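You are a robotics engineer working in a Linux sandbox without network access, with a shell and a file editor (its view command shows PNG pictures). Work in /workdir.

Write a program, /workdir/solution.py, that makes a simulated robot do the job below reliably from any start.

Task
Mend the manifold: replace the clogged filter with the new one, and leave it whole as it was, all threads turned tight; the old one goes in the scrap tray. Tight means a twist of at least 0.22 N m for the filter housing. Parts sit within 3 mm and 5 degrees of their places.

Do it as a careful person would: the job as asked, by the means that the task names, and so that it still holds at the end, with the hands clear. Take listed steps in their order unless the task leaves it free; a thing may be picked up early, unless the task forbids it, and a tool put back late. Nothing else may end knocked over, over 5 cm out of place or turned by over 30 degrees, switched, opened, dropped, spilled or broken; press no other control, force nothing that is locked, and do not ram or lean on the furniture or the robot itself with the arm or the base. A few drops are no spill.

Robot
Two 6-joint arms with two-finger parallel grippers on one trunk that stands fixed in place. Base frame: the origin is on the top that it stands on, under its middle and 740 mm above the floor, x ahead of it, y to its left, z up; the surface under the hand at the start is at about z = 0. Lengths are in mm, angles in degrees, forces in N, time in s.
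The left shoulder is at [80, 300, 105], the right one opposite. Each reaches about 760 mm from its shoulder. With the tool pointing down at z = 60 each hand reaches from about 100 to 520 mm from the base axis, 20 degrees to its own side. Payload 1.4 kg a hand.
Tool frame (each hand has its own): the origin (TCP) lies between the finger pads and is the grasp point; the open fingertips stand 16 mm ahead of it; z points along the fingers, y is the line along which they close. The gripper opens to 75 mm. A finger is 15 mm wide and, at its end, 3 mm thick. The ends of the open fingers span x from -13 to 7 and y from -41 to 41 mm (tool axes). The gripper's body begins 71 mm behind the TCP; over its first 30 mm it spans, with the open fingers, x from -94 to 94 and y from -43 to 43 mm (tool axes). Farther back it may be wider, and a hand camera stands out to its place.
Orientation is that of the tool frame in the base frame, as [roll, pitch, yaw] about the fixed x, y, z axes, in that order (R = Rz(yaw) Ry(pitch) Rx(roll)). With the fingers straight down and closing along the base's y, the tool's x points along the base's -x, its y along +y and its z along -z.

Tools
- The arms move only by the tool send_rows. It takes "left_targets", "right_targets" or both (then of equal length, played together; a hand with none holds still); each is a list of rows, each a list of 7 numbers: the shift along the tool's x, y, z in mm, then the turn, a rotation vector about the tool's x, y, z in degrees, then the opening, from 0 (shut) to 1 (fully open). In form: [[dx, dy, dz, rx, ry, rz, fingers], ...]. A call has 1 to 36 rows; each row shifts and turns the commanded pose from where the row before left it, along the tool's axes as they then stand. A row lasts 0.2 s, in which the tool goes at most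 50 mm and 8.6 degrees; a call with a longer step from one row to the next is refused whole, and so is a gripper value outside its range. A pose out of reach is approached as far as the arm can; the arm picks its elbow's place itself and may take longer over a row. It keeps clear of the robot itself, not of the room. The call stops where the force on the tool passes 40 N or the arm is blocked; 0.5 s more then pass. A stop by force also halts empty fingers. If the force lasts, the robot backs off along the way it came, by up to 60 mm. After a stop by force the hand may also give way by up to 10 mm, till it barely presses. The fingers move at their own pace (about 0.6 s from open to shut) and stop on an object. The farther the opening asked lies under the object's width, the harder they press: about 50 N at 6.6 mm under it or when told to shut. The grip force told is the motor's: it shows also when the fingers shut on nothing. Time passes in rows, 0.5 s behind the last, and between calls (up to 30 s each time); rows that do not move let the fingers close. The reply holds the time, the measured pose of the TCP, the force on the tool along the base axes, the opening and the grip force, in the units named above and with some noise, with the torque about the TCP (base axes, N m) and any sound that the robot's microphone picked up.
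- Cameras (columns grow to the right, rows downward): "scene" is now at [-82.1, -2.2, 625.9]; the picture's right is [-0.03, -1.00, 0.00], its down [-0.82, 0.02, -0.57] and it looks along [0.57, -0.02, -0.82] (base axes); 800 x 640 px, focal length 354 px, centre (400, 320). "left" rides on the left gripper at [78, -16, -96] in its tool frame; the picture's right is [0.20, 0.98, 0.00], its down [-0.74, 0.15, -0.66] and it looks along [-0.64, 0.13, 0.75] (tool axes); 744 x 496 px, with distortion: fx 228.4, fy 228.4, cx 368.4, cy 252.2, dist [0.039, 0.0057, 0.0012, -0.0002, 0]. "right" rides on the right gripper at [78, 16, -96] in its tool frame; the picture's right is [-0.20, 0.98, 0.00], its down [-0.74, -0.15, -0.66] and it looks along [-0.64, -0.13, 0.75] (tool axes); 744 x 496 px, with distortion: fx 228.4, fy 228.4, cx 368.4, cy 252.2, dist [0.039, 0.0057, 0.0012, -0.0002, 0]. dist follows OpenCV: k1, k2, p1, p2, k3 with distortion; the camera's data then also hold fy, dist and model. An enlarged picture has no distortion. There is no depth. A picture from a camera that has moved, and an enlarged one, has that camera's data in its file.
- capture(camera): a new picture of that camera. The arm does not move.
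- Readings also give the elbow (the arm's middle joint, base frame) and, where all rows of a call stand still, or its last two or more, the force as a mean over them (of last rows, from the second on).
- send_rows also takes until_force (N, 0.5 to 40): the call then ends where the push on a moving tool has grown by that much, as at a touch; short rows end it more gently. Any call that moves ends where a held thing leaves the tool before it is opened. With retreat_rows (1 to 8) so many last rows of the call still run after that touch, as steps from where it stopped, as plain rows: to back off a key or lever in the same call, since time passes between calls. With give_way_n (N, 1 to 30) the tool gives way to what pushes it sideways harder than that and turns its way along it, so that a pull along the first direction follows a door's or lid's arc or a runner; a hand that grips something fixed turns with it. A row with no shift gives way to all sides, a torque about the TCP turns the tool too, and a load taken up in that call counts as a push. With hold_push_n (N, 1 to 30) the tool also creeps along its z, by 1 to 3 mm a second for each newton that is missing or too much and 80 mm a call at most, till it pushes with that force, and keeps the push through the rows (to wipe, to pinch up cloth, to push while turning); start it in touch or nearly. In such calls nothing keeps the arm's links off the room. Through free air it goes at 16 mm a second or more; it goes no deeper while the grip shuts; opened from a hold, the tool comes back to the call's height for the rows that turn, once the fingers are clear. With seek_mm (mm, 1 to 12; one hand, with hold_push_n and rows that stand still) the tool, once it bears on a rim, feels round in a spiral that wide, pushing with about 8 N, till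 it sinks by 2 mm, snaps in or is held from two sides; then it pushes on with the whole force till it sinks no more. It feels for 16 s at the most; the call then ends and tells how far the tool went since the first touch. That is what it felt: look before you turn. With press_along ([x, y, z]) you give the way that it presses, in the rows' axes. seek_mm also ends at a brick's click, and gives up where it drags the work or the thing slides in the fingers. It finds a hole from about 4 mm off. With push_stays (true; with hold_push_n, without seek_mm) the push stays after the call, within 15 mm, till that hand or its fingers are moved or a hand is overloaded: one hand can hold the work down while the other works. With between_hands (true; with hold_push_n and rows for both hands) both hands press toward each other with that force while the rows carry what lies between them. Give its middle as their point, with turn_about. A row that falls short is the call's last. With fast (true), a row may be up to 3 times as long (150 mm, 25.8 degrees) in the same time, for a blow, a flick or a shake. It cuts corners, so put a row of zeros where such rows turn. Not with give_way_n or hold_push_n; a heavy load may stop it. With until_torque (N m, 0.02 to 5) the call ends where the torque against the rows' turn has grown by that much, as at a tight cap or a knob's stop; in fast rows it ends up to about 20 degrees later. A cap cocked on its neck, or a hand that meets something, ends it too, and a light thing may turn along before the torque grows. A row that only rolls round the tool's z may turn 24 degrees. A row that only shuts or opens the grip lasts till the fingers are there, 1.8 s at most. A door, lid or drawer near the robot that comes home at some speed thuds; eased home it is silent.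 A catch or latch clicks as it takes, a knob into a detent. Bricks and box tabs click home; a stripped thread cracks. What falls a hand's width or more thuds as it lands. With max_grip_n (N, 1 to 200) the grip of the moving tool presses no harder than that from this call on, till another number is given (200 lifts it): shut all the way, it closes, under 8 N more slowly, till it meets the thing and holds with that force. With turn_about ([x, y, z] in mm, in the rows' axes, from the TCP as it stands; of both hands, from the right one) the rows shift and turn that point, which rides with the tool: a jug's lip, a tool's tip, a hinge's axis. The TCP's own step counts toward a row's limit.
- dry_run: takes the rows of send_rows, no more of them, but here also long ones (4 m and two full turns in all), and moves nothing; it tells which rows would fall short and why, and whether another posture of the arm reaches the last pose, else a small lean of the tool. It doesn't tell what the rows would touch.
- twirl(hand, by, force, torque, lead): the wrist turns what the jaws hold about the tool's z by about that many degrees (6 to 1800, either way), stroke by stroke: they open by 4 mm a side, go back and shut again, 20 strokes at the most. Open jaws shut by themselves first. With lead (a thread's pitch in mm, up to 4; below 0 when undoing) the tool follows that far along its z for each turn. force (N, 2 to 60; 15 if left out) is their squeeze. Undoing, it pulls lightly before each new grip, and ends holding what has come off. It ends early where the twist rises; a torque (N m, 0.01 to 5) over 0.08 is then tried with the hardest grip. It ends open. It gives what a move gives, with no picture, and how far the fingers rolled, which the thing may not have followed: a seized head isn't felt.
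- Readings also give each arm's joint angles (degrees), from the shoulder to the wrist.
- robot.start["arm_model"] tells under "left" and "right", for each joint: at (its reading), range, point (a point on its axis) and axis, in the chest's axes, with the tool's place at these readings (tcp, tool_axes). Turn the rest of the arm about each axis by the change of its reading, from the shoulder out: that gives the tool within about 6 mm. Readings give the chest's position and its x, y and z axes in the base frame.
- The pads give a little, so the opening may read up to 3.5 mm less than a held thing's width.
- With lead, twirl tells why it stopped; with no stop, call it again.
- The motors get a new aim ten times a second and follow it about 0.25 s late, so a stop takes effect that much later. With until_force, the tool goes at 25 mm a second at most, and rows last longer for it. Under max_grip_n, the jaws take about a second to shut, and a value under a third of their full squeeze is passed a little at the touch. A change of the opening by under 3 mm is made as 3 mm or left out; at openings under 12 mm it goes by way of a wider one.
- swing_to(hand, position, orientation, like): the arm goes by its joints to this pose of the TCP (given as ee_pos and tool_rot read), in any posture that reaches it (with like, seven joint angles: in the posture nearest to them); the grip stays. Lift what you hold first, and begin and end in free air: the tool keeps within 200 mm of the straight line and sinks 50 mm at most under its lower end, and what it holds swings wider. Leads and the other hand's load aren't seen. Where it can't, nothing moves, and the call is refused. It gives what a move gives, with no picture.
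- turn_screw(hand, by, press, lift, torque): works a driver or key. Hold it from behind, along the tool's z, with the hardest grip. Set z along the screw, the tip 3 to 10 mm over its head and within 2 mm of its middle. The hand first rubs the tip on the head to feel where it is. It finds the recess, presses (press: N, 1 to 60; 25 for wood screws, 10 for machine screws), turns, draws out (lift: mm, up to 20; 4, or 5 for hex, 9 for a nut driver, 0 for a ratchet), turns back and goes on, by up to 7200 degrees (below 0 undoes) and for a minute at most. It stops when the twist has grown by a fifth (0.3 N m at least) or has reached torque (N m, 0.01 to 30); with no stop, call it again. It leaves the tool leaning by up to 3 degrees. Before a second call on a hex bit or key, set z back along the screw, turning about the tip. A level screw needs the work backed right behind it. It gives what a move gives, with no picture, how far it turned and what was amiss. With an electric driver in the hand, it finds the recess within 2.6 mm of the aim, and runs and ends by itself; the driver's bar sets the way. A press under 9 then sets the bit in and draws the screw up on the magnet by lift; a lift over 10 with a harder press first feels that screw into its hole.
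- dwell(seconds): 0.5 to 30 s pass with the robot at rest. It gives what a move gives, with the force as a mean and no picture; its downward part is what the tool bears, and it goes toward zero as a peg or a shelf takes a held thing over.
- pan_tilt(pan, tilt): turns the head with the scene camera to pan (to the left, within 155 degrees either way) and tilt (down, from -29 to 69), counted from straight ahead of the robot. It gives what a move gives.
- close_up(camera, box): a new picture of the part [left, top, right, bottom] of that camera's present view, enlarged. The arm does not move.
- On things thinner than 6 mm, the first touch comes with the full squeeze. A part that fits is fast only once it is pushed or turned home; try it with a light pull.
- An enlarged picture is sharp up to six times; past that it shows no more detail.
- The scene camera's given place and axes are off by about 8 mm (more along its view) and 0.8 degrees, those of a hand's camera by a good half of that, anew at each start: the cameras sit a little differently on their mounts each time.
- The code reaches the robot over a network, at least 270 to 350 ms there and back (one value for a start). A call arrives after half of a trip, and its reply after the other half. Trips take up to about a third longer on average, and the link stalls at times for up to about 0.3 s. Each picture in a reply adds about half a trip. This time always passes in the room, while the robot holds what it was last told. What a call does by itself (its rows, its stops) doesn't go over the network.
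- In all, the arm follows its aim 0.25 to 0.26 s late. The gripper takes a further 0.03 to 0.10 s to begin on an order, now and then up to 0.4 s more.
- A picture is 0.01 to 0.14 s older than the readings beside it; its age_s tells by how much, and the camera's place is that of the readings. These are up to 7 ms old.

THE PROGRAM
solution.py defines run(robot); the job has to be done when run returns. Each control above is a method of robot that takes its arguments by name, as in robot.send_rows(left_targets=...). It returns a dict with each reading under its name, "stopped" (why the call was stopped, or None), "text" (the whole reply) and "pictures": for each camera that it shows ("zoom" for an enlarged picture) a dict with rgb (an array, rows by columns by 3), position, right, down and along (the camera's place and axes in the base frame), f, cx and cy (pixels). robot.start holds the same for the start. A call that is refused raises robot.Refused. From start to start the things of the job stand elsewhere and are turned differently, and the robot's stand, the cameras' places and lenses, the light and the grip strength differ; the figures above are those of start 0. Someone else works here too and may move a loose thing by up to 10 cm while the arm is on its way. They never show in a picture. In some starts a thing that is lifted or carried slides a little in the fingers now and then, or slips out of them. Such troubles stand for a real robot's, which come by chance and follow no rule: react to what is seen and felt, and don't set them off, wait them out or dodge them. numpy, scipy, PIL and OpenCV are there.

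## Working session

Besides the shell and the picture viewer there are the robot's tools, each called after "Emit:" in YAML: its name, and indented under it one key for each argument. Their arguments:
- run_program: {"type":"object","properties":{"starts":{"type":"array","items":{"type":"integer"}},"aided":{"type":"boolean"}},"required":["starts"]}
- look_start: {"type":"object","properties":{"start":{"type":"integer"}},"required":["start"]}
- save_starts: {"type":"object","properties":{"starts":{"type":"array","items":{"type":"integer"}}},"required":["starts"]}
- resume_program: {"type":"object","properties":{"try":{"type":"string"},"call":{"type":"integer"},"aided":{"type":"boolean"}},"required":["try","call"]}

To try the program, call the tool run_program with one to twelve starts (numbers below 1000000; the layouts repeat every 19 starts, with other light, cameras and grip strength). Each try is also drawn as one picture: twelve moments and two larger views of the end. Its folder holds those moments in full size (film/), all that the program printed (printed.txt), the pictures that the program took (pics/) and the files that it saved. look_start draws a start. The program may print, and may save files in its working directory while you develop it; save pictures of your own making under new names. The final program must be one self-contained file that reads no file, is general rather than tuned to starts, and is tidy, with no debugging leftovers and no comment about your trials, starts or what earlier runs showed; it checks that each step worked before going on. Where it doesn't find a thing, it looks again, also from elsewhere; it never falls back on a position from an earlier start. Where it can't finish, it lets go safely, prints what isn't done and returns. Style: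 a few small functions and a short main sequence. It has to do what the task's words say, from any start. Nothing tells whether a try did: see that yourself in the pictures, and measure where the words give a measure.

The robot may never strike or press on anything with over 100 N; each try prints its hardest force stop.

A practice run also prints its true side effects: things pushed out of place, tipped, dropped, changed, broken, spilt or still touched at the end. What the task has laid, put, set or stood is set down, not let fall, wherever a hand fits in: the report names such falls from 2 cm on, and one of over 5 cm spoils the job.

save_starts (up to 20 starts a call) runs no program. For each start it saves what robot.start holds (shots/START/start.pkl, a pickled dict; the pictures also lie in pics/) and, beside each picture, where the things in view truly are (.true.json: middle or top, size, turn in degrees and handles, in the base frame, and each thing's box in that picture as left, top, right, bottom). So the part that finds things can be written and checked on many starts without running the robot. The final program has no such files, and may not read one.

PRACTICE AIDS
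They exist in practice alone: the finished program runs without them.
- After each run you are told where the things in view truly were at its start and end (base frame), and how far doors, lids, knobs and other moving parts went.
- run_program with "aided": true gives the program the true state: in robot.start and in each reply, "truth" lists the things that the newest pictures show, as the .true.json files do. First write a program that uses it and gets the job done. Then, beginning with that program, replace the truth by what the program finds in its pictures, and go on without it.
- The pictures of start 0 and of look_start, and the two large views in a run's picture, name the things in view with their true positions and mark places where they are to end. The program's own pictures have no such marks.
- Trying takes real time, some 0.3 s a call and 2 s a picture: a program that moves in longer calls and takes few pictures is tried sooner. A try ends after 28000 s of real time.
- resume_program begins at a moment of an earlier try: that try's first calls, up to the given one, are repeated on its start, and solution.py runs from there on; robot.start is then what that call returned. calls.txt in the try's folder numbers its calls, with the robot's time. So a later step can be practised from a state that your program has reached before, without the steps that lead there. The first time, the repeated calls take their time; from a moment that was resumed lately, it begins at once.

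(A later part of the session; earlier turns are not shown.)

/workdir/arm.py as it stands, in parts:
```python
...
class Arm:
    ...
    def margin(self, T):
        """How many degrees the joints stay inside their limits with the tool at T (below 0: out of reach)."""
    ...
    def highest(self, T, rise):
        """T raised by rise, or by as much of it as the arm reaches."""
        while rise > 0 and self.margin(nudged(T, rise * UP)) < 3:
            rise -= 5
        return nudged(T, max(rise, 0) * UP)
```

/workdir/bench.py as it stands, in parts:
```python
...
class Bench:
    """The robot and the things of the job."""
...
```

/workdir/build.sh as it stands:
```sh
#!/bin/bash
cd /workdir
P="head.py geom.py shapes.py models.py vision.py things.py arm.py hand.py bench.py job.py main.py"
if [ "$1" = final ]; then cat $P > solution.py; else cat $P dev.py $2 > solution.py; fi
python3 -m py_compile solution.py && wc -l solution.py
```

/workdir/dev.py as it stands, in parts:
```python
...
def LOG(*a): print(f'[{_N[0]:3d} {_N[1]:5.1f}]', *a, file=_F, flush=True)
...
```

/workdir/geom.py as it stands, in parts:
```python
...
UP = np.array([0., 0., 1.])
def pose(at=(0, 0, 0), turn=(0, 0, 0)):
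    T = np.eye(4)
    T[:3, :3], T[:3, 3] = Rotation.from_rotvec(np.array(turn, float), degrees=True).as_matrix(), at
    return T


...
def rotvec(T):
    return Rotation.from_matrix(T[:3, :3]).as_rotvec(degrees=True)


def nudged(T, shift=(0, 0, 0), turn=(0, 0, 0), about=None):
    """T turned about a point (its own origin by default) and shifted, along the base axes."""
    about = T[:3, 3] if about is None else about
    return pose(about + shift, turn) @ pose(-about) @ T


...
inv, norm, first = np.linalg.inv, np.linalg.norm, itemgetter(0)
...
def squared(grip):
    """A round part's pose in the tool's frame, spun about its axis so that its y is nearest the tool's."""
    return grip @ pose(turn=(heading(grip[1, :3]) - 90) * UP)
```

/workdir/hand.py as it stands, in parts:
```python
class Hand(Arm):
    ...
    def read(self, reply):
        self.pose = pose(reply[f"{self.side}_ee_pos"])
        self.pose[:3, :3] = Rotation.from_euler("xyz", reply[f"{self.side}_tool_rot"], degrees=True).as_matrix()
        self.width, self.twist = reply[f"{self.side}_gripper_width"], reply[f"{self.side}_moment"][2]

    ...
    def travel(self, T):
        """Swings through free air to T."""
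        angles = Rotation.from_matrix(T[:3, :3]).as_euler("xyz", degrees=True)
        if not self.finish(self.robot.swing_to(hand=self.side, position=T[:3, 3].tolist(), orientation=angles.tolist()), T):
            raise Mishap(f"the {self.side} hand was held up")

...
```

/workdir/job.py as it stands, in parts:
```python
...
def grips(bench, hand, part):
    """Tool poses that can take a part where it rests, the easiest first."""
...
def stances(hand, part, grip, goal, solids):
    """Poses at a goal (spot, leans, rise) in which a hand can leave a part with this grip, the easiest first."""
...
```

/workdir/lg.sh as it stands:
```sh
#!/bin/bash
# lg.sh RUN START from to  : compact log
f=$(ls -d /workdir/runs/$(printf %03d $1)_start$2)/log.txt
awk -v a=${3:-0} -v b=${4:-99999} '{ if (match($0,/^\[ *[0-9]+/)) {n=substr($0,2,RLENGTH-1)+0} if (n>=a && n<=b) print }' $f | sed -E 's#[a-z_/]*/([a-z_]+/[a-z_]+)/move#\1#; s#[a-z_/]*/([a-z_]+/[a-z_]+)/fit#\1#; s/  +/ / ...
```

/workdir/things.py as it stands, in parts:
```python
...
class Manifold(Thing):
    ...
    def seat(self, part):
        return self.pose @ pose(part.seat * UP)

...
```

```bash
cd /workdir; W=330 ./lg.sh 20 0 100 | grep -v '^ '; ./lg.sh 20 13 105 | grep -v '^ ' | sed -E 's/newfil[^ ]* //; s/ M \[[^]]*\]//'
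```

```text
[100 189.5] regrip/open l [266. -85.5 122.2] e [0.7 1.1 -5.2] [0.5 -0.3 -0.3] F [1.3 -0.1 1.4] M [0.02, -0.02, -0.04] w 74.8 
[101 192.5] unscrew/regrip l [264. -85.1 123.3] e [-1.3 1.5 -4.4] [-0.1 -0.5 0.2] F [-1.8 1.3 0.1] M [-0.02, 0.03, 0.02] w 74.8 
[102 194.3] regrip/shut_on l [266.4 -86.2 123.8] e [1.1 0.4 -3.9] [-0.1 -0.5 0.3] F [-0.5 0.4 -0.6] M [0.03, 0.02, 0.08] w 48.8 
[103 195.6] unscrew/shift l [266.5 -86.9 125.3] e [1.2 -0.3 -24.4] [1.4 0.4 0.1] F [-2.3 1.8 -9.4] M [-0.13, -0.11, 0.1] w 48.5 
[104 198.7] take/unscrew l [264.7 -84.5 125.4] e [-0.6 2.1 -24.3] [1.8 1.5 -0.3] F [1.4 2.2 -6.9] M [0.08, 0.01, -0.03] w 48.1 
[105 199.9] unscrew/shift l [266.4 -83.8 124.] e [1.1 2.8 -3.7] [0.8 -0.2 -0.4] F [-0.8 -1.4 3.2] M [0.5, -0.07, 0.06] w 48.2 
[106 201.6] regrip/open l [265.9 -84. 124.1] e [0.6 2.6 -3.6] [0.9 -0.2 -0.5] F [0.1 -0.4 -0.7] M [0.0, 0.02, 0.0] w 75.0 
[107 204.7] unscrew/regrip l [263.9 -85.3 123.3] e [-1.4 1.3 -4.8] [-0. -0.6 0.2] F [-2.5 3.6 -2.2] M [0.01, -0.04, 0.05] w 75.0 
[108 205.7] regrip/reach l [264.8 -86.9 127.8] e [-1.9 0.9 -5.1] [-0.1 -0.7 0.1] F [-1. 2.4 -1.5] M [0.02, -0.03, -0.01] w 75.0 
[109 207.5] regrip/shut_on l [266.5 -87.5 128.2] e [-0.2 0.3 -4.7] [-0.2 -0.8 0.1] F [-0.8 1.1 1.4] M [0.02, -0.09, 0.01] w 49.2 
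[110 208.9] unscrew/shift l [266.7 -87.3 130.2] e [-0. 0.5 -24.7] [2. 0.3 -0.2] F [-0.1 -2.2 -6.6] M [-0.11, -0.36, 0.09] w 49.1 
[111 211.9] take/unscrew l [264.6 -83.3 143.4] e [-2.1 4.5 -11.5] [1.2 1.2 -0.4] F [-1.5 3.2 -2.6] M [-0.04, -0.03, -0.02] w 49.0 
[112 213.0] unscrew/shift l [264.5 -83.2 155.4] e [-2.2 4.6 -11.5] [1.1 1.1 -0.5] F [-0.9 3.3 -3.7] M [-0.01, 0.04, -0.02] w 49.0 
[113 215.3] unscrew/reach l [264.9 -88. 147.6] e [-2.6 3.2 -19.3] [2.8 1.3 0.3] F [0.6 -2.4 -1.7] M [0.02, 0.02, 0.02] w 49.0 
[114 216.3] unscrew/reach l [265.4 -87.6 157.1] e [-2.5 2.2 -17.6] [2.5 1.3 0.3] F [1.5 -2.2 -0.9] M [0.05, 0.01, 0.06] w 49.0 
[115 218.0] lift/reach l [264.7 -85.5 199.3] e [-3.2 4.3 -11.4] [1.5 0.7 0.3] F [-1.7 2.8 -3.4] M [0.0, 0.02, 0.08] w 49.0 
[116 219.1] lift/reach l [265.3 -87.1 191.7] e [-3.3 4.8 -12.8] [1.4 0.8 0.2] F [-0.8 1.2 -3.6] M [0.03, 0.0, 0.02] w 49.0 
[117 220.8] lift/reach l [266.8 -88.7 229.9] e [-1.9 3.7 -12.] [1.2 0.8 0.2] F [-2.7 4.4 -5.7] M [-0.01, -0.04, 0.0] w 49.0 
[118 222.3] lift/reach l [266.4 -88.6 253.2] e [-0.9 2.7 -23.9] [1.3 0.8 0.1] F [0.8 -1.3 -0.2] M [0.01, 0.0, 0.02] w 49.0 ['left hand out of reach, approached as far as the arm can: row 3 (row 3: joint 4 at its end (1 is at the shoulder); short by 11.0 mm and 0.0 degrees)']
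[118 222.3] Traceback (most recent call last):
<run_path>.Mishap: the left hand was held up

[105 196.6] regrip/shut_on l [326. -43.3 128.3] e [-0.7 0.3 -4.5] [-0.1 -0.7 0.1] F [-2.6 1.5 -0.6] w 48.8 
[106 197.9] unscrew/shift l [327.9 -42.3 129.7] e [1.2 1.3 -25.1] [2. 0.2 -0.8] F [-3.9 3.1 -10.8] w 48.8 
[107 200.9] take/unscrew l [323.8 -41. 142.5] e [-2.9 2.6 -12.3] [0.5 1.3 -0.7] F [-0.7 2.3 -3.1] w 48.8 
[108 201.9] unscrew/shift l [323.7 -41.4 154.8] e [-3. 2.2 -12.] [0.2 1.2 -0.7] F [-1. 3.3 -4.6] w 48.8 
[109 204.2] unscrew/reach l [326.2 -43.3 147.] e [-3.5 2.6 -19.8] [2.4 1.5 0.] F [-1.6 0.4 -2.6] w 48.8 
[110 205.2] unscrew/reach l [327. -42.9 155.6] e [-3.2 3.3 -19.] [2.2 1.7 0.2] F [1.7 -4.1 -0.2] w 48.8 
[111 206.8] lift/reach l [326.9 -41.7 200.5] e [-3.3 4.5 -10.1] [0.9 0.7 0.3] F [-1.5 3.1 -4.2] w 48.8 
[112 208.0] lift/reach l [327.4 -43.2 190.5] e [-2.9 4.2 -11.2] [1.1 0.7 0.2] F [-3.4 3.4 -4.9] w 48.8 
[113 209.7] lift/reach l [327.7 -44.5 227.2] e [-2.2 2.6 -11.6] [1.1 0.5 0.1] F [-1.6 1.6 -4.8] w 48.8 
[114 211.3] lift/reach l [326.3 -41. 265.2] e [-2.9 4.5 -10.] [1. 0.4 -0.1] F [-2.9 3. -5.2] w 48.8 
[115 211.3] T sprman[327,-41,61]y-66t0 filsto[327,-41,138]y-66t0 filhou[325,-40,247]y-41t3
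[115 211.3] fit lift/see_held q=0.61 d=5 [327.1 -42.4 250.8] moved [0.6 -0.1 4.1] axis [-0.8 4.2 57.1]
[116 213.4] set_aside/set_down/go_over/travel l [264.9 94.4 241.4] e [-2.5 1.6 -6.8] [1.8 1.5 0.1] F [0.7 -2.5 0.] w 48.8 
[117 215.2] set_down/go_over l [265.6 95.7 121.] e [-1.8 2.9 -5.2] [1.5 1.3 0.2] F [1.1 -0.3 -0.9] w 48.8 
[118 216.4] set_down/reach l [267.3 93.7 115.5] e [-1.8 3.9 -6.] [1.6 1.3 0.3] F [1.7 -2.2 -0.8] w 48.8 
[119 217.6] set_down/shift l [265.5 94.7 90.9] e [-3.6 4.9 -4.6] [1.5 1.1 0.2] F [0.2 -0.9 -0.4] w 48.8 
[120 218.6] touch_down/shift l [265.4 95.1 87.3] e [-3.7 5.3 -4.2] [1.5 1.1 0.2] F [0.1 -0.7 -0.6] w 48.8 
[121 219.7] touch_down/shift l [265.9 94.5 85.3] e [-3.2 4.7 -2.2] [1.3 0.9 0.2] F [0.8 -0.6 -0.6] w 48.8 
[122 220.7] touch_down/shift l [266. 93.3 83.] e [-3.1 3.5 -0.5] [1. 0.6 0.2] F [0.6 -1.2 -0.4] w 48.8 
[123 221.8] touch_down/shift l [265.3 94.1 78.1] e [-3.8 4.3 -1.4] [1. 0.6 0.2] F [0.2 -0.8 -0.4] w 48.8 
[124 222.8] touch_down/shift l [266. 93.7 75.6] e [-3.1 3.9 0.1] [1. 0.5 0.3] F [0.3 0.2 0.1] w 48.8 
[125 223.8] touch_down/shift l [265.7 94.3 71.7] e [-3.4 4.5 0.2] [1. 0.6 0.3] F [-0.7 0.6 -0.3] w 48.8 
[126 224.9] touch_down/shift l [266.1 93.6 68.8] e [-3. 3.8 1.3] [1. 0.5 0.2] F [-0.4 0.1 2.] w 48.8 
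[127 225.9] touch_down/shift l [266.2 93.8 68.9] e [-2.9 4. -1.6] [1. 0.5 0.3] F [-0.4 -0.5 -0.3] w 48.8 
[128 227.2] set_down/open l [266.4 93.9 68.9] e [-2.7 4.1 -1.6] [0.9 0.6 0.2] F [-0.4 -0.1 -0.2] w 73.9 
[129 228.6] set_down/shift l [271.1 88.9 108.8] e [2. -0.9 -6.7] [0.7 0.3 0.2] F [-0.8 0.2 -1.8] w 73.9 
[130 230.9] go_over/shift l [269.9 91.7 206.7] e [0.8 1.9 -0.3] [-0. -0.3 0.3] F [-1.6 0.4 -1.4] w 73.9 
[131 232.7] set_aside/take/close_in/go_over/go_over/travel l [245.4 385.5 195.8] e [4. 0.9 0.5] [0. -0.5 -0.5] F [1.8 -0.1 0.9] w 73.9 
[132 234.0] go_over/go_over l [242.5 384.3 159.8] e [1.1 -0.3 -0.2] [-0.3 0.3 -0.3] F [1.6 -0.4 2.1] w 73.9 
[133 235.2] go_over/shift r [240.3 -383.9 192.8] e [-1.1 0.5 -1.8] [-0. 0.1 0.2] F [-1.9 0. -1.5] w 74.9 
[134 237.0] set_aside/take/close_in/go_over/travel r [310.5 -59.1 199.4] e [-3. -3.3 -0.9] [-0.2 0.4 0.2] F [-0.8 -0.4 -1.4] w 74.9 
[135 238.0] close_in/go_over r [311.6 -58.4 199.5] e [-1.9 -2.6 1.2] [0. 0.3 0.2] F [0.3 -0.1 1.4] w 74.9 
[136 239.3] close_in/open r [312.2 -57.5 199.7] e [-1.3 -1.7 1.4] [0.2 0. 0.2] F [-0.4 -0.1 -0.4] w 57.1 
[137 239.3] T sprman[327,-41,61]y-66t0 filsto[327,-41,138]y-66t0 filhou[268,99,52]y-40t0 clofil[327,-41,101]y-66t0
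[137 239.3] fit close_in/see q=0.69 d=35 [334.4 -33.1 133.] moved [16.1 18.7 0.7] axis [-2. 0.9 57.3]
[138 242.4] close_in/reach r [330.5 -35.5 176.7] e [0.8 -0.3 4.9] [0.7 -0. -0.4] F [0.5 -0.1 0.5] w 57.1 
[139 243.4] close_in/reach r [328.5 -35.8 171.] e [0.4 0.9 2.9] [0.5 0.1 -0.4] F [-0.8 -1.2 -1.2] w 57.1 
[140 243.4] T sprman[327,-41,61]y-66t0 filsto[327,-41,138]y-66t0 filhou[268,99,52]y-40t0 clofil[327,-41,101]y-66t0
[140 243.4] fit close_in/see q=0.70 d=12 [334.1 -33.7 133.2] moved [-0.3 -0.6 0.1] axis [-2.1 0.9 57.3]
[141 245.1] close_in/reach r [328.2 -36.5 157.9] e [0.4 1.6 1.6] [0. 0.5 -0.2] F [0.7 0.3 2.6] w 57.1 
[142 245.1] T sprman[327,-41,61]y-66t0 filsto[327,-41,138]y-66t0 filhou[268,99,52]y-40t0 clofil[327,-41,101]y-66t0
[142 245.1] fit close_in/see q=0.66 d=6 [334.2 -33.4 133.4] moved [0.1 0.3 0.2] axis [-2. 1. 57.3]
[143 247.0] close_in/reach r [328.9 -36.5 156.7] e [1.5 2.1 -1.1] [-0.4 0.6 -0.1] F [1.5 1. 1.1] w 57.1 
[144 248.1] close_in/reach r [328.8 -38.2 158.4] e [1.5 1.1 -1.8] [-0.4 0.5 -0.1] F [-0.1 0.1 -0.1] w 57.1 
[145 249.1] close_in/reach r [327.7 -37.2 158.5] e [0.4 1.1 -2.4] [-0.4 0.4 0.] F [1.5 1.5 0.3] w 57.1 
[146 250.1] close_in/reach r [328.1 -37.5 158.5] e [-0.3 0.8 -3.] [-0.5 0.2 0.1] F [0.4 1.5 -0.2] w 57.1 
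[147 253.3] take/shut_on r [327.8 -38.1 158.4] e [-0.6 0.2 -3.1] [-0.5 0.3 0.] F [1.7 -0.1 -0.1] w 25.4 
[148 254.6] lift/reach r [327.3 -38.5 180.4] e [-1.1 -0.2 -4.1] [-0.3 0.1 0.] F [-1.4 -0.7 -1.5] w 25.4 
[149 254.6] T sprman[327,-41,61]y-66t0 filsto[327,-42,160]y-66t0 filhou[268,99,52]y-40t0 clofil[327,-41,101]y-66t0
[149 254.6] fit lift/see_held q=0.84 d=5 [334.4 -34.1 162.7] moved [0.8 0.8 0.1] axis [-2.4 0.2 57.3]
[150 256.2] go_over/shift r [327.5 -39.6 201.3] e [-0.9 -1.3 0.4] [0.3 -0.5 -0.1] F [-2.8 -1.9 -1.6] w 25.4 
[151 257.6] set_aside/set_down/go_over/travel r [201.6 -138.2 199.6] e [3.1 -0.6 3.] [0.1 -0.6 -0.4] F [0.6 -0.6 1.] w 25.4 
[152 259.5] set_down/go_over r [199.8 -138. 88.8] e [1.3 -0.4 0.6] [-0.4 -0. -0.3] F [0.8 1.7 1.5] w 25.4 
[153 260.5] set_down/reach r [198.6 -137.9 78.2] e [1.4 -0.6 0.6] [-0.8 -0.1 -0.4] F [0.1 0.3 0.9] w 25.4 
[154 261.8] set_down/shift r [199.4 -137.2 54.7] e [2.2 0.1 3.1] [0. -0.6 -0.4] F [0.1 0.8 2.4] w 25.4 
[155 262.8] touch_down/shift r [198.4 -137.3 50.1] e [1.2 -0. 2.5] [-0.2 -0.5 -0.2] F [0.3 -0.3 1.4] w 25.4 
[156 264.0] touch_down/shift r [198.7 -137.7 45.9] e [1.5 -0.4 2.3] [-0.2 -0.5 -0.3] F [0.3 -0.2 1.2] w 25.4 
[157 265.0] touch_down/shift r [199.5 -137.2 41.9] e [2.3 0.1 2.3] [-0.1 -0.5 -0.3] F [-0.6 0.4 0.5] w 25.4 
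[158 266.1] touch_down/shift r [199.2 -137.1 38.2] e [2. 0.2 2.6] [-0.1 -0.4 -0.2] F [-0.2 1. 1.5] w 25.4 
[159 267.1] touch_down/shift r [199.2 -137.1 34.1] e [2. 0.2 2.5] [-0.1 -0.4 -0.3] F [0.4 0.5 0.2] w 25.4 
[160 268.2] touch_down/shift r [199.6 -136.8 31.4] e [2.4 0.5 3.8] [-0.1 -0.5 -0.3] F [-0.4 0.1 3.5] w 25.4 
[161 269.2] touch_down/shift r [201.7 -133.7 31.2] e [4.5 3.6 7.6] [0.7 -1.2 -0.2] F [-0.7 -1.1 4.4] w 25.4 
[162 270.2] touch_down/shift r [202.8 -132.4 31.1] e [5.6 4.9 11.5] [1.1 -1.6 -0.2] F [-0.9 -1.4 7.] w 25.4 
[163 271.3] touch_down/shift r [203. -132.4 31.2] e [5.8 4.9 8.6] [1.1 -1.6 -0.3] F [-0.4 -1. 3.3] w 25.4 
[164 272.6] set_down/open r [200.8 -134.8 27.4] e [3.6 2.5 4.8] [0.7 -1. -0.2] F [0.6 0.7 -0.2] w 51.2 
[165 274.0] set_down/shift r [198. -138.8 62.7] e [0.8 -1.5 -4.9] [-0.6 0.2 -0.3] F [-0.6 0.6 -1.6] w 51.2 
[166 276.9] go_over/shift r [196.5 -138.3 190.9] e [-0.7 -1. -2.3] [-0.1 0. 0.2] F [-0.6 -1. -2.3] w 51.2 
[167 278.8] scrap/take/close_in/go_over/go_over/travel r [241. -384.7 187.3] e [-0.4 -0.3 -1.] [-0.3 0.1 0.1] F [-0.3 0.4 -1.8] w 51.2 
[168 280.0] go_over/go_over r [241.6 -385.6 162.3] e [0.2 -1.2 2.3] [-0.1 0.6 0.1] F [1.9 -0.5 1.7] w 51.2 
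[169 281.3] go_over/shift l [241. 384.3 184.5] e [-0.4 -0.3 -4.] [-0.1 -0.2 -0.1] F [-1.7 -0.2 -2.5] w 73.9 
[170 283.2] scrap/take/close_in/go_over/travel l [322.8 -38.9 190.2] e [-2.5 2.5 1.9] [-0.2 0.1 -0.2] F [-2.2 2.9 -2.5] w 73.9 
[171 284.5] close_in/open l [323.1 -41.2 189.7] e [-2.2 0.2 1.4] [-0.2 0.1 -0.4] F [-1.2 1.6 -1.7] w 57.1 
[172 284.5] T sprman[327,-41,61]y-66t0 filhou[268,99,52]y-40t0 clofil[327,-41,101]y-66t0
[172 284.5] fit close_in/see q=0.67 d=35 [328.7 -45.8 132.1] moved [0.7 -1.1 -1.7] axis [1.4 2.4 57.2]
[173 287.3] close_in/reach l [328.4 -44. 155.7] e [0.7 -0.1 -3.3] [0.9 0.1 -0.3] F [2.2 -4. 2.1] w 57.1 
[174 288.3] close_in/reach l [325.7 -41.9 157.9] e [0.5 0.7 -5.4] [1.2 0.3 -0.4] F [1.9 -2.2 1.1] w 57.1 
[175 288.3] T sprman[327,-41,61]y-66t0 filhou[268,99,52]y-40t0 clofil[327,-41,101]y-66t0
[175 288.3] fit close_in/see q=0.62 d=12 [329.3 -44.3 133.3] moved [0.6 1.4 1.3] axis [1.5 2.5 57.2]
[176 290.3] close_in/reach l [326.2 -41.4 129.2] e [0.1 1.7 -5.] [1.2 0.2 -0.3] F [1.4 -2.7 1.6] w 57.1 
[177 290.3] T sprman[327,-41,61]y-66t0 filhou[268,99,52]y-40t0 clofil[327,-41,101]y-66t0
[177 290.3] fit close_in/see q=0.56 d=6 [330.1 -43.8 133.6] moved [0.8 0.6 0.2] axis [1.4 2.4 57.2]
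[178 294.3] take/shut_on l [326.3 -41.1 128.9] e [0.2 2. -5.3] [0.5 0.3 -0.1] F [-0.5 -0.3 -0.2] w 25.4 
[179 295.9] lift/reach l [326.5 -41.7 163.4] e [0.4 1.4 -2.8] [0.2 -0. -0.1] F [-2. 3. -1.9] w 25.4 
[180 297.3] lift/reach l [326.5 -41.4 196.6] e [0.6 1.1 0.9] [-0.1 -0.3 -0.2] F [-1.1 2.5 -2.5] w 25.4 
[181 298.4] lift/reach l [326.3 -41.7 196.3] e [0.6 0.5 4.3] [-0.5 -0.5 -0.] F [0.1 -0.4 0.9] w 25.4 
[182 299.4] lift/reach l [325. -40.7 192.1] e [-0.7 0.9 3.5] [-0.3 -0.3 -0.] F [-1.7 2.4 -2.] w 25.4 
[183 299.4] T sprman[327,-41,61]y-66t0 filhou[268,99,52]y-40t0 clofil[326,-41,165]y-66t0
[183 299.4] fit lift/see_held q=0.61 d=5 [328.1 -45.2 166.6] moved [0.3 -0.2 -1.] axis [1.8 2.3 57.2]
[184 301.3] go_over/shift l [325.5 -41.3 211.6] e [-0.2 0.3 0.6] [-0.2 -0.2 -0.] F [-1.8 3.1 -2.4] w 25.4 
[185 301.3] Traceback (most recent call last):
Refused: it found no way there; nothing moved
```

```bash
cd /workdir; ./lg.sh 20 0 0 112 | grep -E 'unscrew/regrip|travel' | cut -c1-100;  ./lg.sh 20 13 0 112 | grep -E 'unscrew/regrip|travel' | cut -c1-100; ./lg.sh 20 0 74 101 | cut -c1-150;  sed -n '/\[185/,$p' runs/020_start13/log.txt | head -20
```

```text
[2 2.2] go_over/travel l [242.8 385. 161.1] e [1.6 0.6 1.1] [0.2 -0.2 0.6] F [1. 1.2 1.] M [-0.01, 0
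[5 5.3] go_over/travel r [239.6 -383. 160.9] e [-1.6 1.6 0.9] [0.4 0.8 0.7] F [1.7 0. 2.2] M [0.0, 0
[17 23.6] set_aside/take/close_in/go_over/travel l [272.5 -86.4 206.9] e [0.1 2.4 1.9] [-0. -0.2 0.]
[35 44.8] unscrew/regrip l [263.6 -85.9 123.6] e [-1.7 0.7 1.5] [-0.3 -0.2 0.2] F [-3.3 2.3 -1.] M [
[39 54.0] unscrew/regrip l [264.1 -85.8 123.] e [-1.2 0.8 0.5] [0.1 -0.6 0.3] F [-1.2 0.7 0.2] M [0.
[43 63.4] unscrew/regrip l [263.7 -86.2 123.1] e [-1.6 0.4 0.2] [0.1 -0.5 0.2] F [-2.4 4.4 -2.3] M [
[47 72.6] unscrew/regrip l [263.4 -85.7 122.6] e [-1.9 0.9 -0.6] [-0.1 -0.2 0.3] F [-1.9 2. -1.4] M 
[51 82.0] unscrew/regrip l [264.1 -85.6 123.4] e [-1.2 1. -0.2] [0.1 -0.3 0.5] F [-2.2 2. -1.2] M [0
[55 91.4] unscrew/regrip l [263.8 -85.8 122.8] e [-1.5 0.8 -1.2] [-0.1 -0.2 0.4] F [-3.2 2.9 -1.3] M
[59 100.6] unscrew/regrip l [263.4 -85.6 123.] e [-1.9 1. -1.4] [0.1 -0.6 0.2] F [-1.9 1.6 -1.5] M [
[63 109.8] unscrew/regrip l [264. -85.7 123.2] e [-1.3 0.9 -1.5] [0. -0.4 0.2] F [-2.9 3.4 -2.6] M [
[67 119.1] unscrew/regrip l [263.7 -86. 123.6] e [-1.6 0.6 -1.5] [0.1 -0.2 0.] F [0.8 -1. -0.3] M [0
[71 128.3] unscrew/regrip l [263.6 -85.9 123.2] e [-1.7 0.7 -2.3] [-0. -0.5 0.1] F [-1.8 2.7 -0.9] M
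[75 137.5] unscrew/regrip l [263.9 -86. 123.5] e [-1.4 0.6 -2.4] [-0.1 -0.2 0.2] F [-2.8 2.5 -1.6] M
[79 146.6] unscrew/regrip l [264.1 -86. 123.6] e [-1.2 0.6 -2.6] [0.1 -0.3 0.3] F [-2.1 3.4 -1.8] M 
[83 155.8] unscrew/regrip l [263.9 -85.5 122.6] e [-1.4 1.1 -4.] [0. -0.4 0.2] F [-2.3 2.9 -1.5] M [
[89 167.9] unscrew/regrip l [263.5 -85.6 123.5] e [-1.8 1. -3.5] [0.1 -0.3 0.4] F [-1.8 2.8 -0.4] M 
[95 180.4] unscrew/regrip l [264. -85.3 122.8] e [-1.3 1.3 -4.6] [-0. -0.3 0.2] F [-1.8 3.1 -0.5] M 
[101 192.5] unscrew/regrip l [264. -85.1 123.3] e [-1.3 1.5 -4.4] [-0.1 -0.5 0.2] F [-1.8 1.3 0.1] M
[107 204.7] unscrew/regrip l [263.9 -85.3 123.3] e [-1.4 1.3 -4.8] [-0. -0.6 0.2] F [-2.5 3.6 -2.2] 
[2 2.2] go_over/travel l [242.2 383.7 161.] e [0.8 -0.9 1.] [0. 0.1 -0.1] F [1.6 -0.2 1.3] M [-0.04,
[5 5.2] go_over/travel r [241.4 -384.5 160.8] e [0. -0.1 0.8] [-0.1 0.4 0.5] F [0.1 -0.7 1.] M [-0.0
[14 15.8] set_aside/take/close_in/go_over/travel l [315. -48.6 210.4] e [-2.2 1.8 2.1] [-0.4 0.1 -0.
[32 36.8] unscrew/regrip l [326.3 -43.3 129.] e [-0.4 0.3 2.2] [-0.1 -0.5 0.4] F [-2.7 2.3 -0.9] M [
[36 46.1] unscrew/regrip l [325.4 -43.6 128.2] e [-1.3 0. 1.1] [0. -0.8 0.2] F [-3.6 3.2 -2.] M [-0.
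[40 55.2] unscrew/regrip l [325.8 -43.5 129.6] e [-0.9 0.1 2.1] [0.1 -0.7 0.3] F [-2.3 2.5 -0.7] M [
[44 64.4] unscrew/regrip l [325.2 -43.9 129.] e [-1.5 -0.3 1.1] [0. -0.8 0.1] F [-2.7 1.6 -1.3] M [0
[48 73.9] unscrew/regrip l [325.3 -42.9 128.4] e [-1.4 0.7 0.1] [-0. -0.6 0.3] F [-2.9 2.5 -2.6] M [
[52 82.9] unscrew/regrip l [324.6 -43.3 128.5] e [-2.1 0.3 -0.1] [0.1 -0.6 0.3] F [-3.7 2.7 -1.9] M 
[56 92.2] unscrew/regrip l [325.1 -44.1 128.3] e [-1.6 -0.5 -0.7] [0.1 -0.5 0.2] F [-3.7 2.4 -2.1] M
[60 101.4] unscrew/regrip l [325.4 -43.1 128.3] e [-1.3 0.5 -1.1] [-0.1 -0.6 0.2] F [-0.7 -0.5 -0.7]
[64 110.6] unscrew/regrip l [324.6 -43.2 129.5] e [-2.1 0.4 -0.3] [0.1 -0.6 0.1] F [-2.2 1.1 -1.6] M
[68 119.6] unscrew/regrip l [325.4 -43. 128.8] e [-1.3 0.6 -1.3] [-0. -0.6 0.2] F [-4. 2.2 -1.2] M [
[72 129.2] unscrew/regrip l [324.3 -42.8 128.8] e [-2.4 0.8 -1.7] [0.1 -0.7 0.3] F [-2.6 2.6 -1.6] M
[76 138.5] unscrew/regrip l [324.9 -44.2 128.9] e [-1.8 -0.6 -2.] [-0. -0.6 0.3] F [-2. 2.1 -1.8] M 
[80 147.6] unscrew/regrip l [325.2 -43.8 128.1] e [-1.5 -0.2 -3.2] [-0.4 -0.7 0.] F [0. -0.5 -0.6] M
[86 160.0] unscrew/regrip l [325.7 -43.2 128.8] e [-1. 0.4 -2.8] [-0. -0.6 0.3] F [-2.3 1. -1.1] M [
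[92 171.6] unscrew/regrip l [325.9 -43. 129.3] e [-0.8 0.6 -2.7] [-0.1 -0.7 0.2] F [-0.2 -0.3 -0.7] 
[98 183.2] unscrew/regrip l [326.1 -43.1 127.7] e [-0.6 0.5 -4.7] [-0. -0.7 0.3] F [-0.7 0.1 -1.] M 
[104 194.8] unscrew/regrip l [326.2 -43.2 128.3] e [-0.5 0.4 -4.5] [-0.1 -0.7 0.1] F [-2.6 2.2 -2.6]
[74 134.4] regrip/open l [265.7 -85.1 123.2] e [0.4 1.5 -2.3] [0.3 -0.8 -0.6] F [-1.1 1.1 -0.9] M [0.04, -0.02, -0.05] w 75.0 
[75 137.5] unscrew/regrip l [263.9 -86. 123.5] e [-1.4 0.6 -2.4] [-0.1 -0.2 0.2] F [-2.8 2.5 -1.6] M [0.0, -0.06, 0.04] w 75.0 
[76 139.2] regrip/shut_on l [266.1 -87. 123.6] e [0.8 -0.4 -2.3] [-0.2 -0.5 0.2] F [0.1 -0.4 -0.4] M [0.03, 0.17, 0.01] w 48.7 
[77 142.3] take/unscrew l [266.8 -84.1 122.4] e [1.5 2.5 -3.5] [0.7 -0.9 -1.7] F [-1.4 2.9 -0.4] M [0.34, -0.19, -0.1] w 48.2 
[78 143.6] regrip/open l [265.5 -85.4 123.8] e [0.2 1.2 -2.1] [0.2 -0.4 -0.3] F [-0.3 1.3 -0.1] M [0.03, -0.03, -0.01] w 75.0 
[79 146.6] unscrew/regrip l [264.1 -86. 123.6] e [-1.2 0.6 -2.6] [0.1 -0.3 0.3] F [-2.1 3.4 -1.8] M [-0.01, 0.01, 0.05] w 75.0 
[80 148.4] regrip/shut_on l [266.3 -87. 124.1] e [1. -0.4 -2.1] [-0.3 -0.6 0.1] F [1.3 0. 1.4] M [0.11, 0.12, 0.06] w 49.2 
[81 151.5] take/unscrew l [266.2 -84.2 123.8] e [0.9 2.4 -2.4] [1. -1.1 -1.4] F [-1. 2.6 1.3] M [0.36, -0.27, -0.09] w 49.0 
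[82 152.8] regrip/open l [265.9 -85. 123.6] e [0.6 1.6 -2.6] [0.4 -0.8 -0.4] F [-0.4 1.5 -0.1] M [0.04, -0.02, -0.06] w 74.9 
[83 155.8] unscrew/regrip l [263.9 -85.5 122.6] e [-1.4 1.1 -4.] [0. -0.4 0.2] F [-2.3 2.9 -1.5] M [0.01, -0.04, 0.0] w 74.9 
[84 157.6] regrip/shut_on l [265.9 -86.4 122.7] e [0.6 0.2 -3.9] [-0.2 -0.5 0.2] F [0.2 0.7 -0.5] M [0.07, 0.13, -0.01] w 49.0 
[85 158.9] unscrew/shift l [266.4 -86.3 124.1] e [1.1 0.3 -24.5] [1.4 0.4 -0.1] F [-1.9 0.6 -9.8] M [-0.09, -0.14, -0.06] w 48.7 
[86 161.9] take/unscrew l [263.8 -84.4 124.] e [-1.5 2.2 -24.6] [2.2 1.8 -0.5] F [0.4 0.6 -8.1] M [0.18, -0.06, -0.06] w 48.6 
[87 163.2] unscrew/shift l [264.9 -84.1 122.7] e [-0.4 2.5 -3.9] [1.2 0.6 -0.7] F [0.9 -3.6 4.4] M [0.46, 0.04, 0.0] w 48.5 
[88 164.9] regrip/open l [265. -83.9 122.5] e [-0.3 2.7 -4.1] [1.3 0.6 -0.8] F [0.5 0.3 -0.1] M [-0.03, -0.05, 0.04] w 74.5 
[89 167.9] unscrew/regrip l [263.5 -85.6 123.5] e [-1.8 1. -3.5] [0.1 -0.3 0.4] F [-1.8 2.8 -0.4] M [-0.02, -0.05, 0.0] w 74.5 
[90 169.7] regrip/shut_on l [266. -87. 123.8] e [0.7 -0.4 -3.2] [-0.2 -0.6 0.2] F [-0.6 -1.8 1.4] M [0.1, 0.02, 0.04] w 49.1 
[91 170.9] unscrew/shift l [266.7 -87.1 125.6] e [1.4 -0.5 -23.4] [1.3 0.3 0.3] F [-1.7 -0.6 -9.2] M [-0.15, -0.07, 0.09] w 49.0 
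[92 174.3] take/unscrew l [264.9 -84.9 125.2] e [-0.4 1.7 -23.8] [2. 1.5 -0.2] F [-0.1 4.3 -9.7] M [-0.2, 0.05, -0.1] w 48.8 
[93 175.6] unscrew/shift l [265.7 -84.1 124.4] e [0.4 2.5 -2.6] [1.1 0.1 -0.2] F [0.6 -3.2 5.2] M [0.43, -0.05, 0.06] w 48.8 
[94 177.3] regrip/open l [265.8 -83.9 124.3] e [0.5 2.7 -2.7] [1.1 -0.2 -0.3] F [0.8 0.8 -0.4] M [0.0, 0.0, 0.03] w 74.6 
[95 180.4] unscrew/regrip l [264. -85.3 122.8] e [-1.3 1.3 -4.6] [-0. -0.3 0.2] F [-1.8 3.1 -0.5] M [-0.01, -0.01, 0.07] w 74.6 
[96 182.2] regrip/shut_on l [266.1 -86.3 123.3] e [0.8 0.3 -4.1] [-0.2 -0.5 0.2] F [1.1 -0.2 -0.1] M [0.12, 0.07, 0.0] w 49.0 
[97 183.5] unscrew/shift l [266.5 -86.3 124.7] e [1.2 0.3 -24.7] [1.3 0.3 0.1] F [-2.4 1. -9.7] M [-0.15, -0.17, 0.0] w 49.0 
[98 186.6] take/unscrew l [264.1 -84.6 124.6] e [-1.2 2. -24.8] [2. 1.4 -0.8] F [0.6 -0.8 -8.8] M [0.41, 0.06, -0.04] w 48.8 
[99 188.2] unscrew/shift l [266. -83.6 123.] e [0.7 3. -4.4] [1.1 -0.2 -0.7] F [-0.2 -0.9 0.9] M [0.47, -0.08, -0.08] w 48.8 
[100 189.5] regrip/open l [266. -85.5 122.2] e [0.7 1.1 -5.2] [0.5 -0.3 -0.3] F [1.3 -0.1 1.4] M [0.02, -0.02, -0.04] w 74.8 
[101 192.5] unscrew/regrip l [264. -85.1 123.3] e [-1.3 1.5 -4.4] [-0.1 -0.5 0.2] F [-1.8 1.3 0.1] M [-0.02, 0.03, 0.02] w 74.8 
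[185 301.3] Traceback (most recent call last):
  File "solution.py", line 878, in run
    try: _run(_Robot(robot))
         ~~~~^^^^^^^^^^^^^^^
  File "solution.py", line 832, in run
    scrap(bench, left, bench.old)
    ~~~~~^^^^^^^^^^^^^^^^^^^^^^^^
  File "solution.py", line 806, in scrap
    set_down(bench, hand, T)
    ~~~~~~~~^^^^^^^^^^^^^^^^
  File "solution.py", line 689, in set_down
    bench.go_over(hand, nudged(G, 60 * UP))
    ~~~~~~~~~~~~~^^^^^^^^^^^^^^^^^^^^^^^^^^
  File "solution.py", line 556, in go_over
    hand.travel(end)
    ~~~~~~~~~~~^^^^^
  File "solution.py", line 451, in travel
    if not self.finish(self.robot.swing_to(hand=self.side, position=T[:3, 3].tolist(), orientation=angles.tolist()), T):
                       ~~~~~~~~~~~~~~~~~~~^^^^^^^^^^^^^^^^^^^^^^^^^^^^^^^^^^^^^^^^^^^^^^^^^^^^^^^^^^^^^^^^^^^^^^^^^
  File "solution.py", line 851, in call
```

```bash
cd /workdir
cat > e9.py <<'EOF'

def _run(robot):
    bench = Bench(robot); h = bench.hands[0]
    LOG(h.limits, h.zero)
    def rows(r, n):
        p = h.pose
        for _ in range(n): h.read(robot.send_rows(left_targets=[r + [1]] * 36))
        d = inv(p) @ h.pose; LOG(r, 'expected', np.array(r) * 36 * n, 'got', d[:3, 3], rotvec(d))
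    h.travel(h.home)
    rows([0, 1, 0, 0, 0, .5], 1)
    rows([0, .049, 0, 0, 0, .049], 5); rows([0, .149, 0, 0, 0, .149], 3); rows([0, .049, .3, 0, 0, -.3], 4); rows([0, -.3, 0, 0, .049, 0], 4)
    part = bench.old; part.pose = pose((327, -41, 66)); bench.tray.pose = pose((331, 248, 0), (0, 0, -79))
    G = grips(bench, h, part)[0]; grip = squared(inv(G) @ part.pose)
    for lean in (70, -70, -60, -55):
        for T in stances(h, part, grip, ((331, 248, 4) * np.ones(3), (lean,), 60), [])[:2]:
            P = T @ inv(grip); E = h.highest(P, 210 - P[2, 3])
            LOG(lean, 'z axis', P[:3, 2] * 57, 'x', P[:3, 0] * 57, E[:3, 3], h.margin(P), h.margin(E))
            h.travel(nudged(G, 85 * UP))
            d = inv(h.aim) @ E
            LOG(robot.dry_run(left_targets=[[*d[:3, 3], *rotvec(d), 1]])['text'])
            try: h.travel(E); LOG('ok', robot.dwell(seconds=.5)['left_joint angles'])
            except robot.Refused as e: LOG('refused', e)
EOF
./build.sh dev e9.py
```

```text
902 solution.py
```

Emit:
run_program:
  starts: [13]
  aided: true

```text
start 13: the program ran to its end; ended at 150 s after 26 calls; force stops 0; side effects: none; picture: runs/021_start13/film.png
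truly, at the start (base frame, mm): sprayer manifold middle [327.0, -41.0, 61.0], turned -66.0 degrees; new filter middle [362.0, -258.0, 44.0], turned -49.0 degrees; filter housing middle [327.0, -41.0, 104.0], turned -66.0 degrees; scrap tray inside top [340.0, 256.0, 4.0], turned -79.0 degrees; scrap tray middle [340.0, 256.0, 15.0], turned -79.0 degrees; sprayer parts board middle [325.0, -274.0, 12.0], turned -101.0 degrees; sprayer leaflet middle [590.0, 45.0, 133.0], turned -88.0 degrees
truly, at the end (base frame, mm): sprayer manifold middle [327.0, -41.0, 61.0], turned -66.0 degrees; new filter middle [362.0, -258.0, 44.0], turned -49.0 degrees; filter housing middle [327.0, -41.0, 104.0], turned -66.0 degrees; scrap tray inside top [340.0, 256.0, 4.0], turned -79.0 degrees; sprayer parts board middle [325.0, -274.0, 12.0], turned -101.0 degrees; scrap tray middle [340.0, 256.0, 15.0], turned -79.0 degrees; sprayer leaflet middle [590.0, 45.0, 133.0], turned -88.0 degrees
```

```bash
cd /workdir; W=400 ./lg.sh 21 13 | grep -v ' travel'
```

```text
[0 0.0] [[-148. 173.]
 [-88. 118.]
 [2. 175.]
 [-88. 88.]
 [2. 178.]
 [-118. 118.]] [0.5 25.3 76.4 79.1 89.5 0.6]
[2 9.4] [0, 1, 0, 0, 0, 0.5] expected [0. 36. 0. 0. 0. 18.] got [-2.5 35.4 0.6] [-0.4 -0.1 18.2]
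[7 49.8] [0, 0.049, 0, 0, 0, 0.049] expected [0. 8.8 0. 0. 0. 8.8] got [-3.1 0.8 0.2] [0.4 0. 8.4]
[10 73.9] [0, 0.149, 0, 0, 0, 0.149] expected [0. 16.1 0. 0. 0. 16.1] got [-1.3 11.5 -0.6] [-0.1 -0.2 16.1]
[14 106.3] [0, 0.049, 0.3, 0, 0, -0.3] expected [0. 7.1 43.2 0. 0. -43.2] got [-0.2 -0.7 41.7] [-0.2 -0. -42.]
[18 138.5] [0, -0.3, 0, 0, 0.049, 0] expected [0. -43.2 0. 0. 7.1 0.] got [1. -42.1 1.9] [0.7 6.8 -0.5]
[18 138.5] 70 z axis [13.7 -34. -43.7] x [16.4 -40.5 36.6] [323. 267.9 210.] 31.966789751213938 5.4963635740385595
[20 141.1] every row is in reach
[22 144.7] ok [-24.8, -7.6, 0.0, 107.5, 82.0, 50.8, 86.0]
[22 144.7] 70 z axis [26.4 25.5 -43.7] x [31.4 30.3 36.6] [315.6 233.1 210.] 29.058420992542068 7.004342848695038
[24 146.6] left hand would fall short: row 1 (row 1: joint 4 at its end (1 is at the shoulder); short by 139.0 mm and 55.0 degrees; another posture of the arm reaches the last pose)
[26 149.8] ok [47.0, -9.4, 0.0, 109.1, 80.6, 129.3, -88.9]
```

```bash
cd /workdir
cat > e9.py <<'EOF'

def _run(robot):
    bench = Bench(robot); h = bench.hands[0]
    h.travel(h.home)
    part = bench.old; part.pose = pose((327, -41, 66)); bench.tray.pose = pose((331, 248, 0), (0, 0, -79))
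    G = grips(bench, h, part)[0]; grip = squared(inv(G) @ part.pose)
    for T in stances(h, part, grip, ((331, 248, 4) * np.ones(3), (70, -70), 60), [])[:3]:
        P = T @ inv(grip)
        for z in (200, 212, 220, 228, 235):
            E = nudged(P, (z - P[2, 3]) * UP)
            if norm(h.aim - nudged(G, 85 * UP)) > 1: h.travel(nudged(G, 85 * UP))
            try: h.travel(E); LOG(z, h.margin(E), 'ok')
            except robot.Refused as e: LOG(z, h.margin(E), 'refused', e)
EOF
./build.sh dev e9.py
```

```text
893 solution.py
```

Emit:
run_program:
  starts: [13]
  aided: true

```text
start 13: the program ran to its end; ended at 50 s after 30 calls; force stops 0; side effects: none; picture: runs/022_start13/film.png
truly, at the start (base frame, mm): sprayer manifold middle [327.0, -41.0, 61.0], turned -66.0 degrees; new filter middle [362.0, -258.0, 44.0], turned -49.0 degrees; filter housing middle [327.0, -41.0, 104.0], turned -66.0 degrees; scrap tray inside top [340.0, 256.0, 4.0], turned -79.0 degrees; scrap tray middle [340.0, 256.0, 15.0], turned -79.0 degrees; sprayer parts board middle [325.0, -274.0, 12.0], turned -101.0 degrees; sprayer leaflet middle [590.0, 45.0, 133.0], turned -88.0 degrees
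truly, at the end (base frame, mm): sprayer manifold middle [327.0, -41.0, 61.0], turned -66.0 degrees; new filter middle [362.0, -258.0, 44.0], turned -49.0 degrees; filter housing middle [327.0, -41.0, 104.0], turned -66.0 degrees; scrap tray inside top [340.0, 256.0, 4.0], turned -79.0 degrees; sprayer parts board middle [325.0, -274.0, 12.0], turned -101.0 degrees; sprayer leaflet middle [590.0, 45.0, 133.0], turned -88.0 degrees; scrap tray middle [340.0, 256.0, 15.0], turned -79.0 degrees
```

```bash
cd /workdir; W=400 ./lg.sh 22 13 | grep -v ' travel'
```

```text
[3 5.8] 200 7.75432223503363 ok
[5 9.7] 212 5.045643857199357 ok
[7 13.6] 220 3.2445454243973577 ok
[9 17.5] 228 1.4445888619586498 ok
[11 21.4] 235 -0.13131622652621466 ok
[13 24.9] 200 9.256338909047981 ok
[15 28.1] 212 6.555096890428813 ok
[17 31.4] 220 4.760806669419504 ok
[19 34.6] 228 2.9690971342543877 ok
[21 37.9] 235 1.401577762920823 ok
[23 40.9] 200 3.877510176651877 ok
[25 44.0] 212 1.1567120794582202 ok
[27 47.1] 220 -0.6576646972332014 ok
[29 48.6] 228 -2.4750407988189203 refused it found no way there; nothing moved
[30 48.6] 235 -4.069617890126583 refused it found no way there; nothing moved
```

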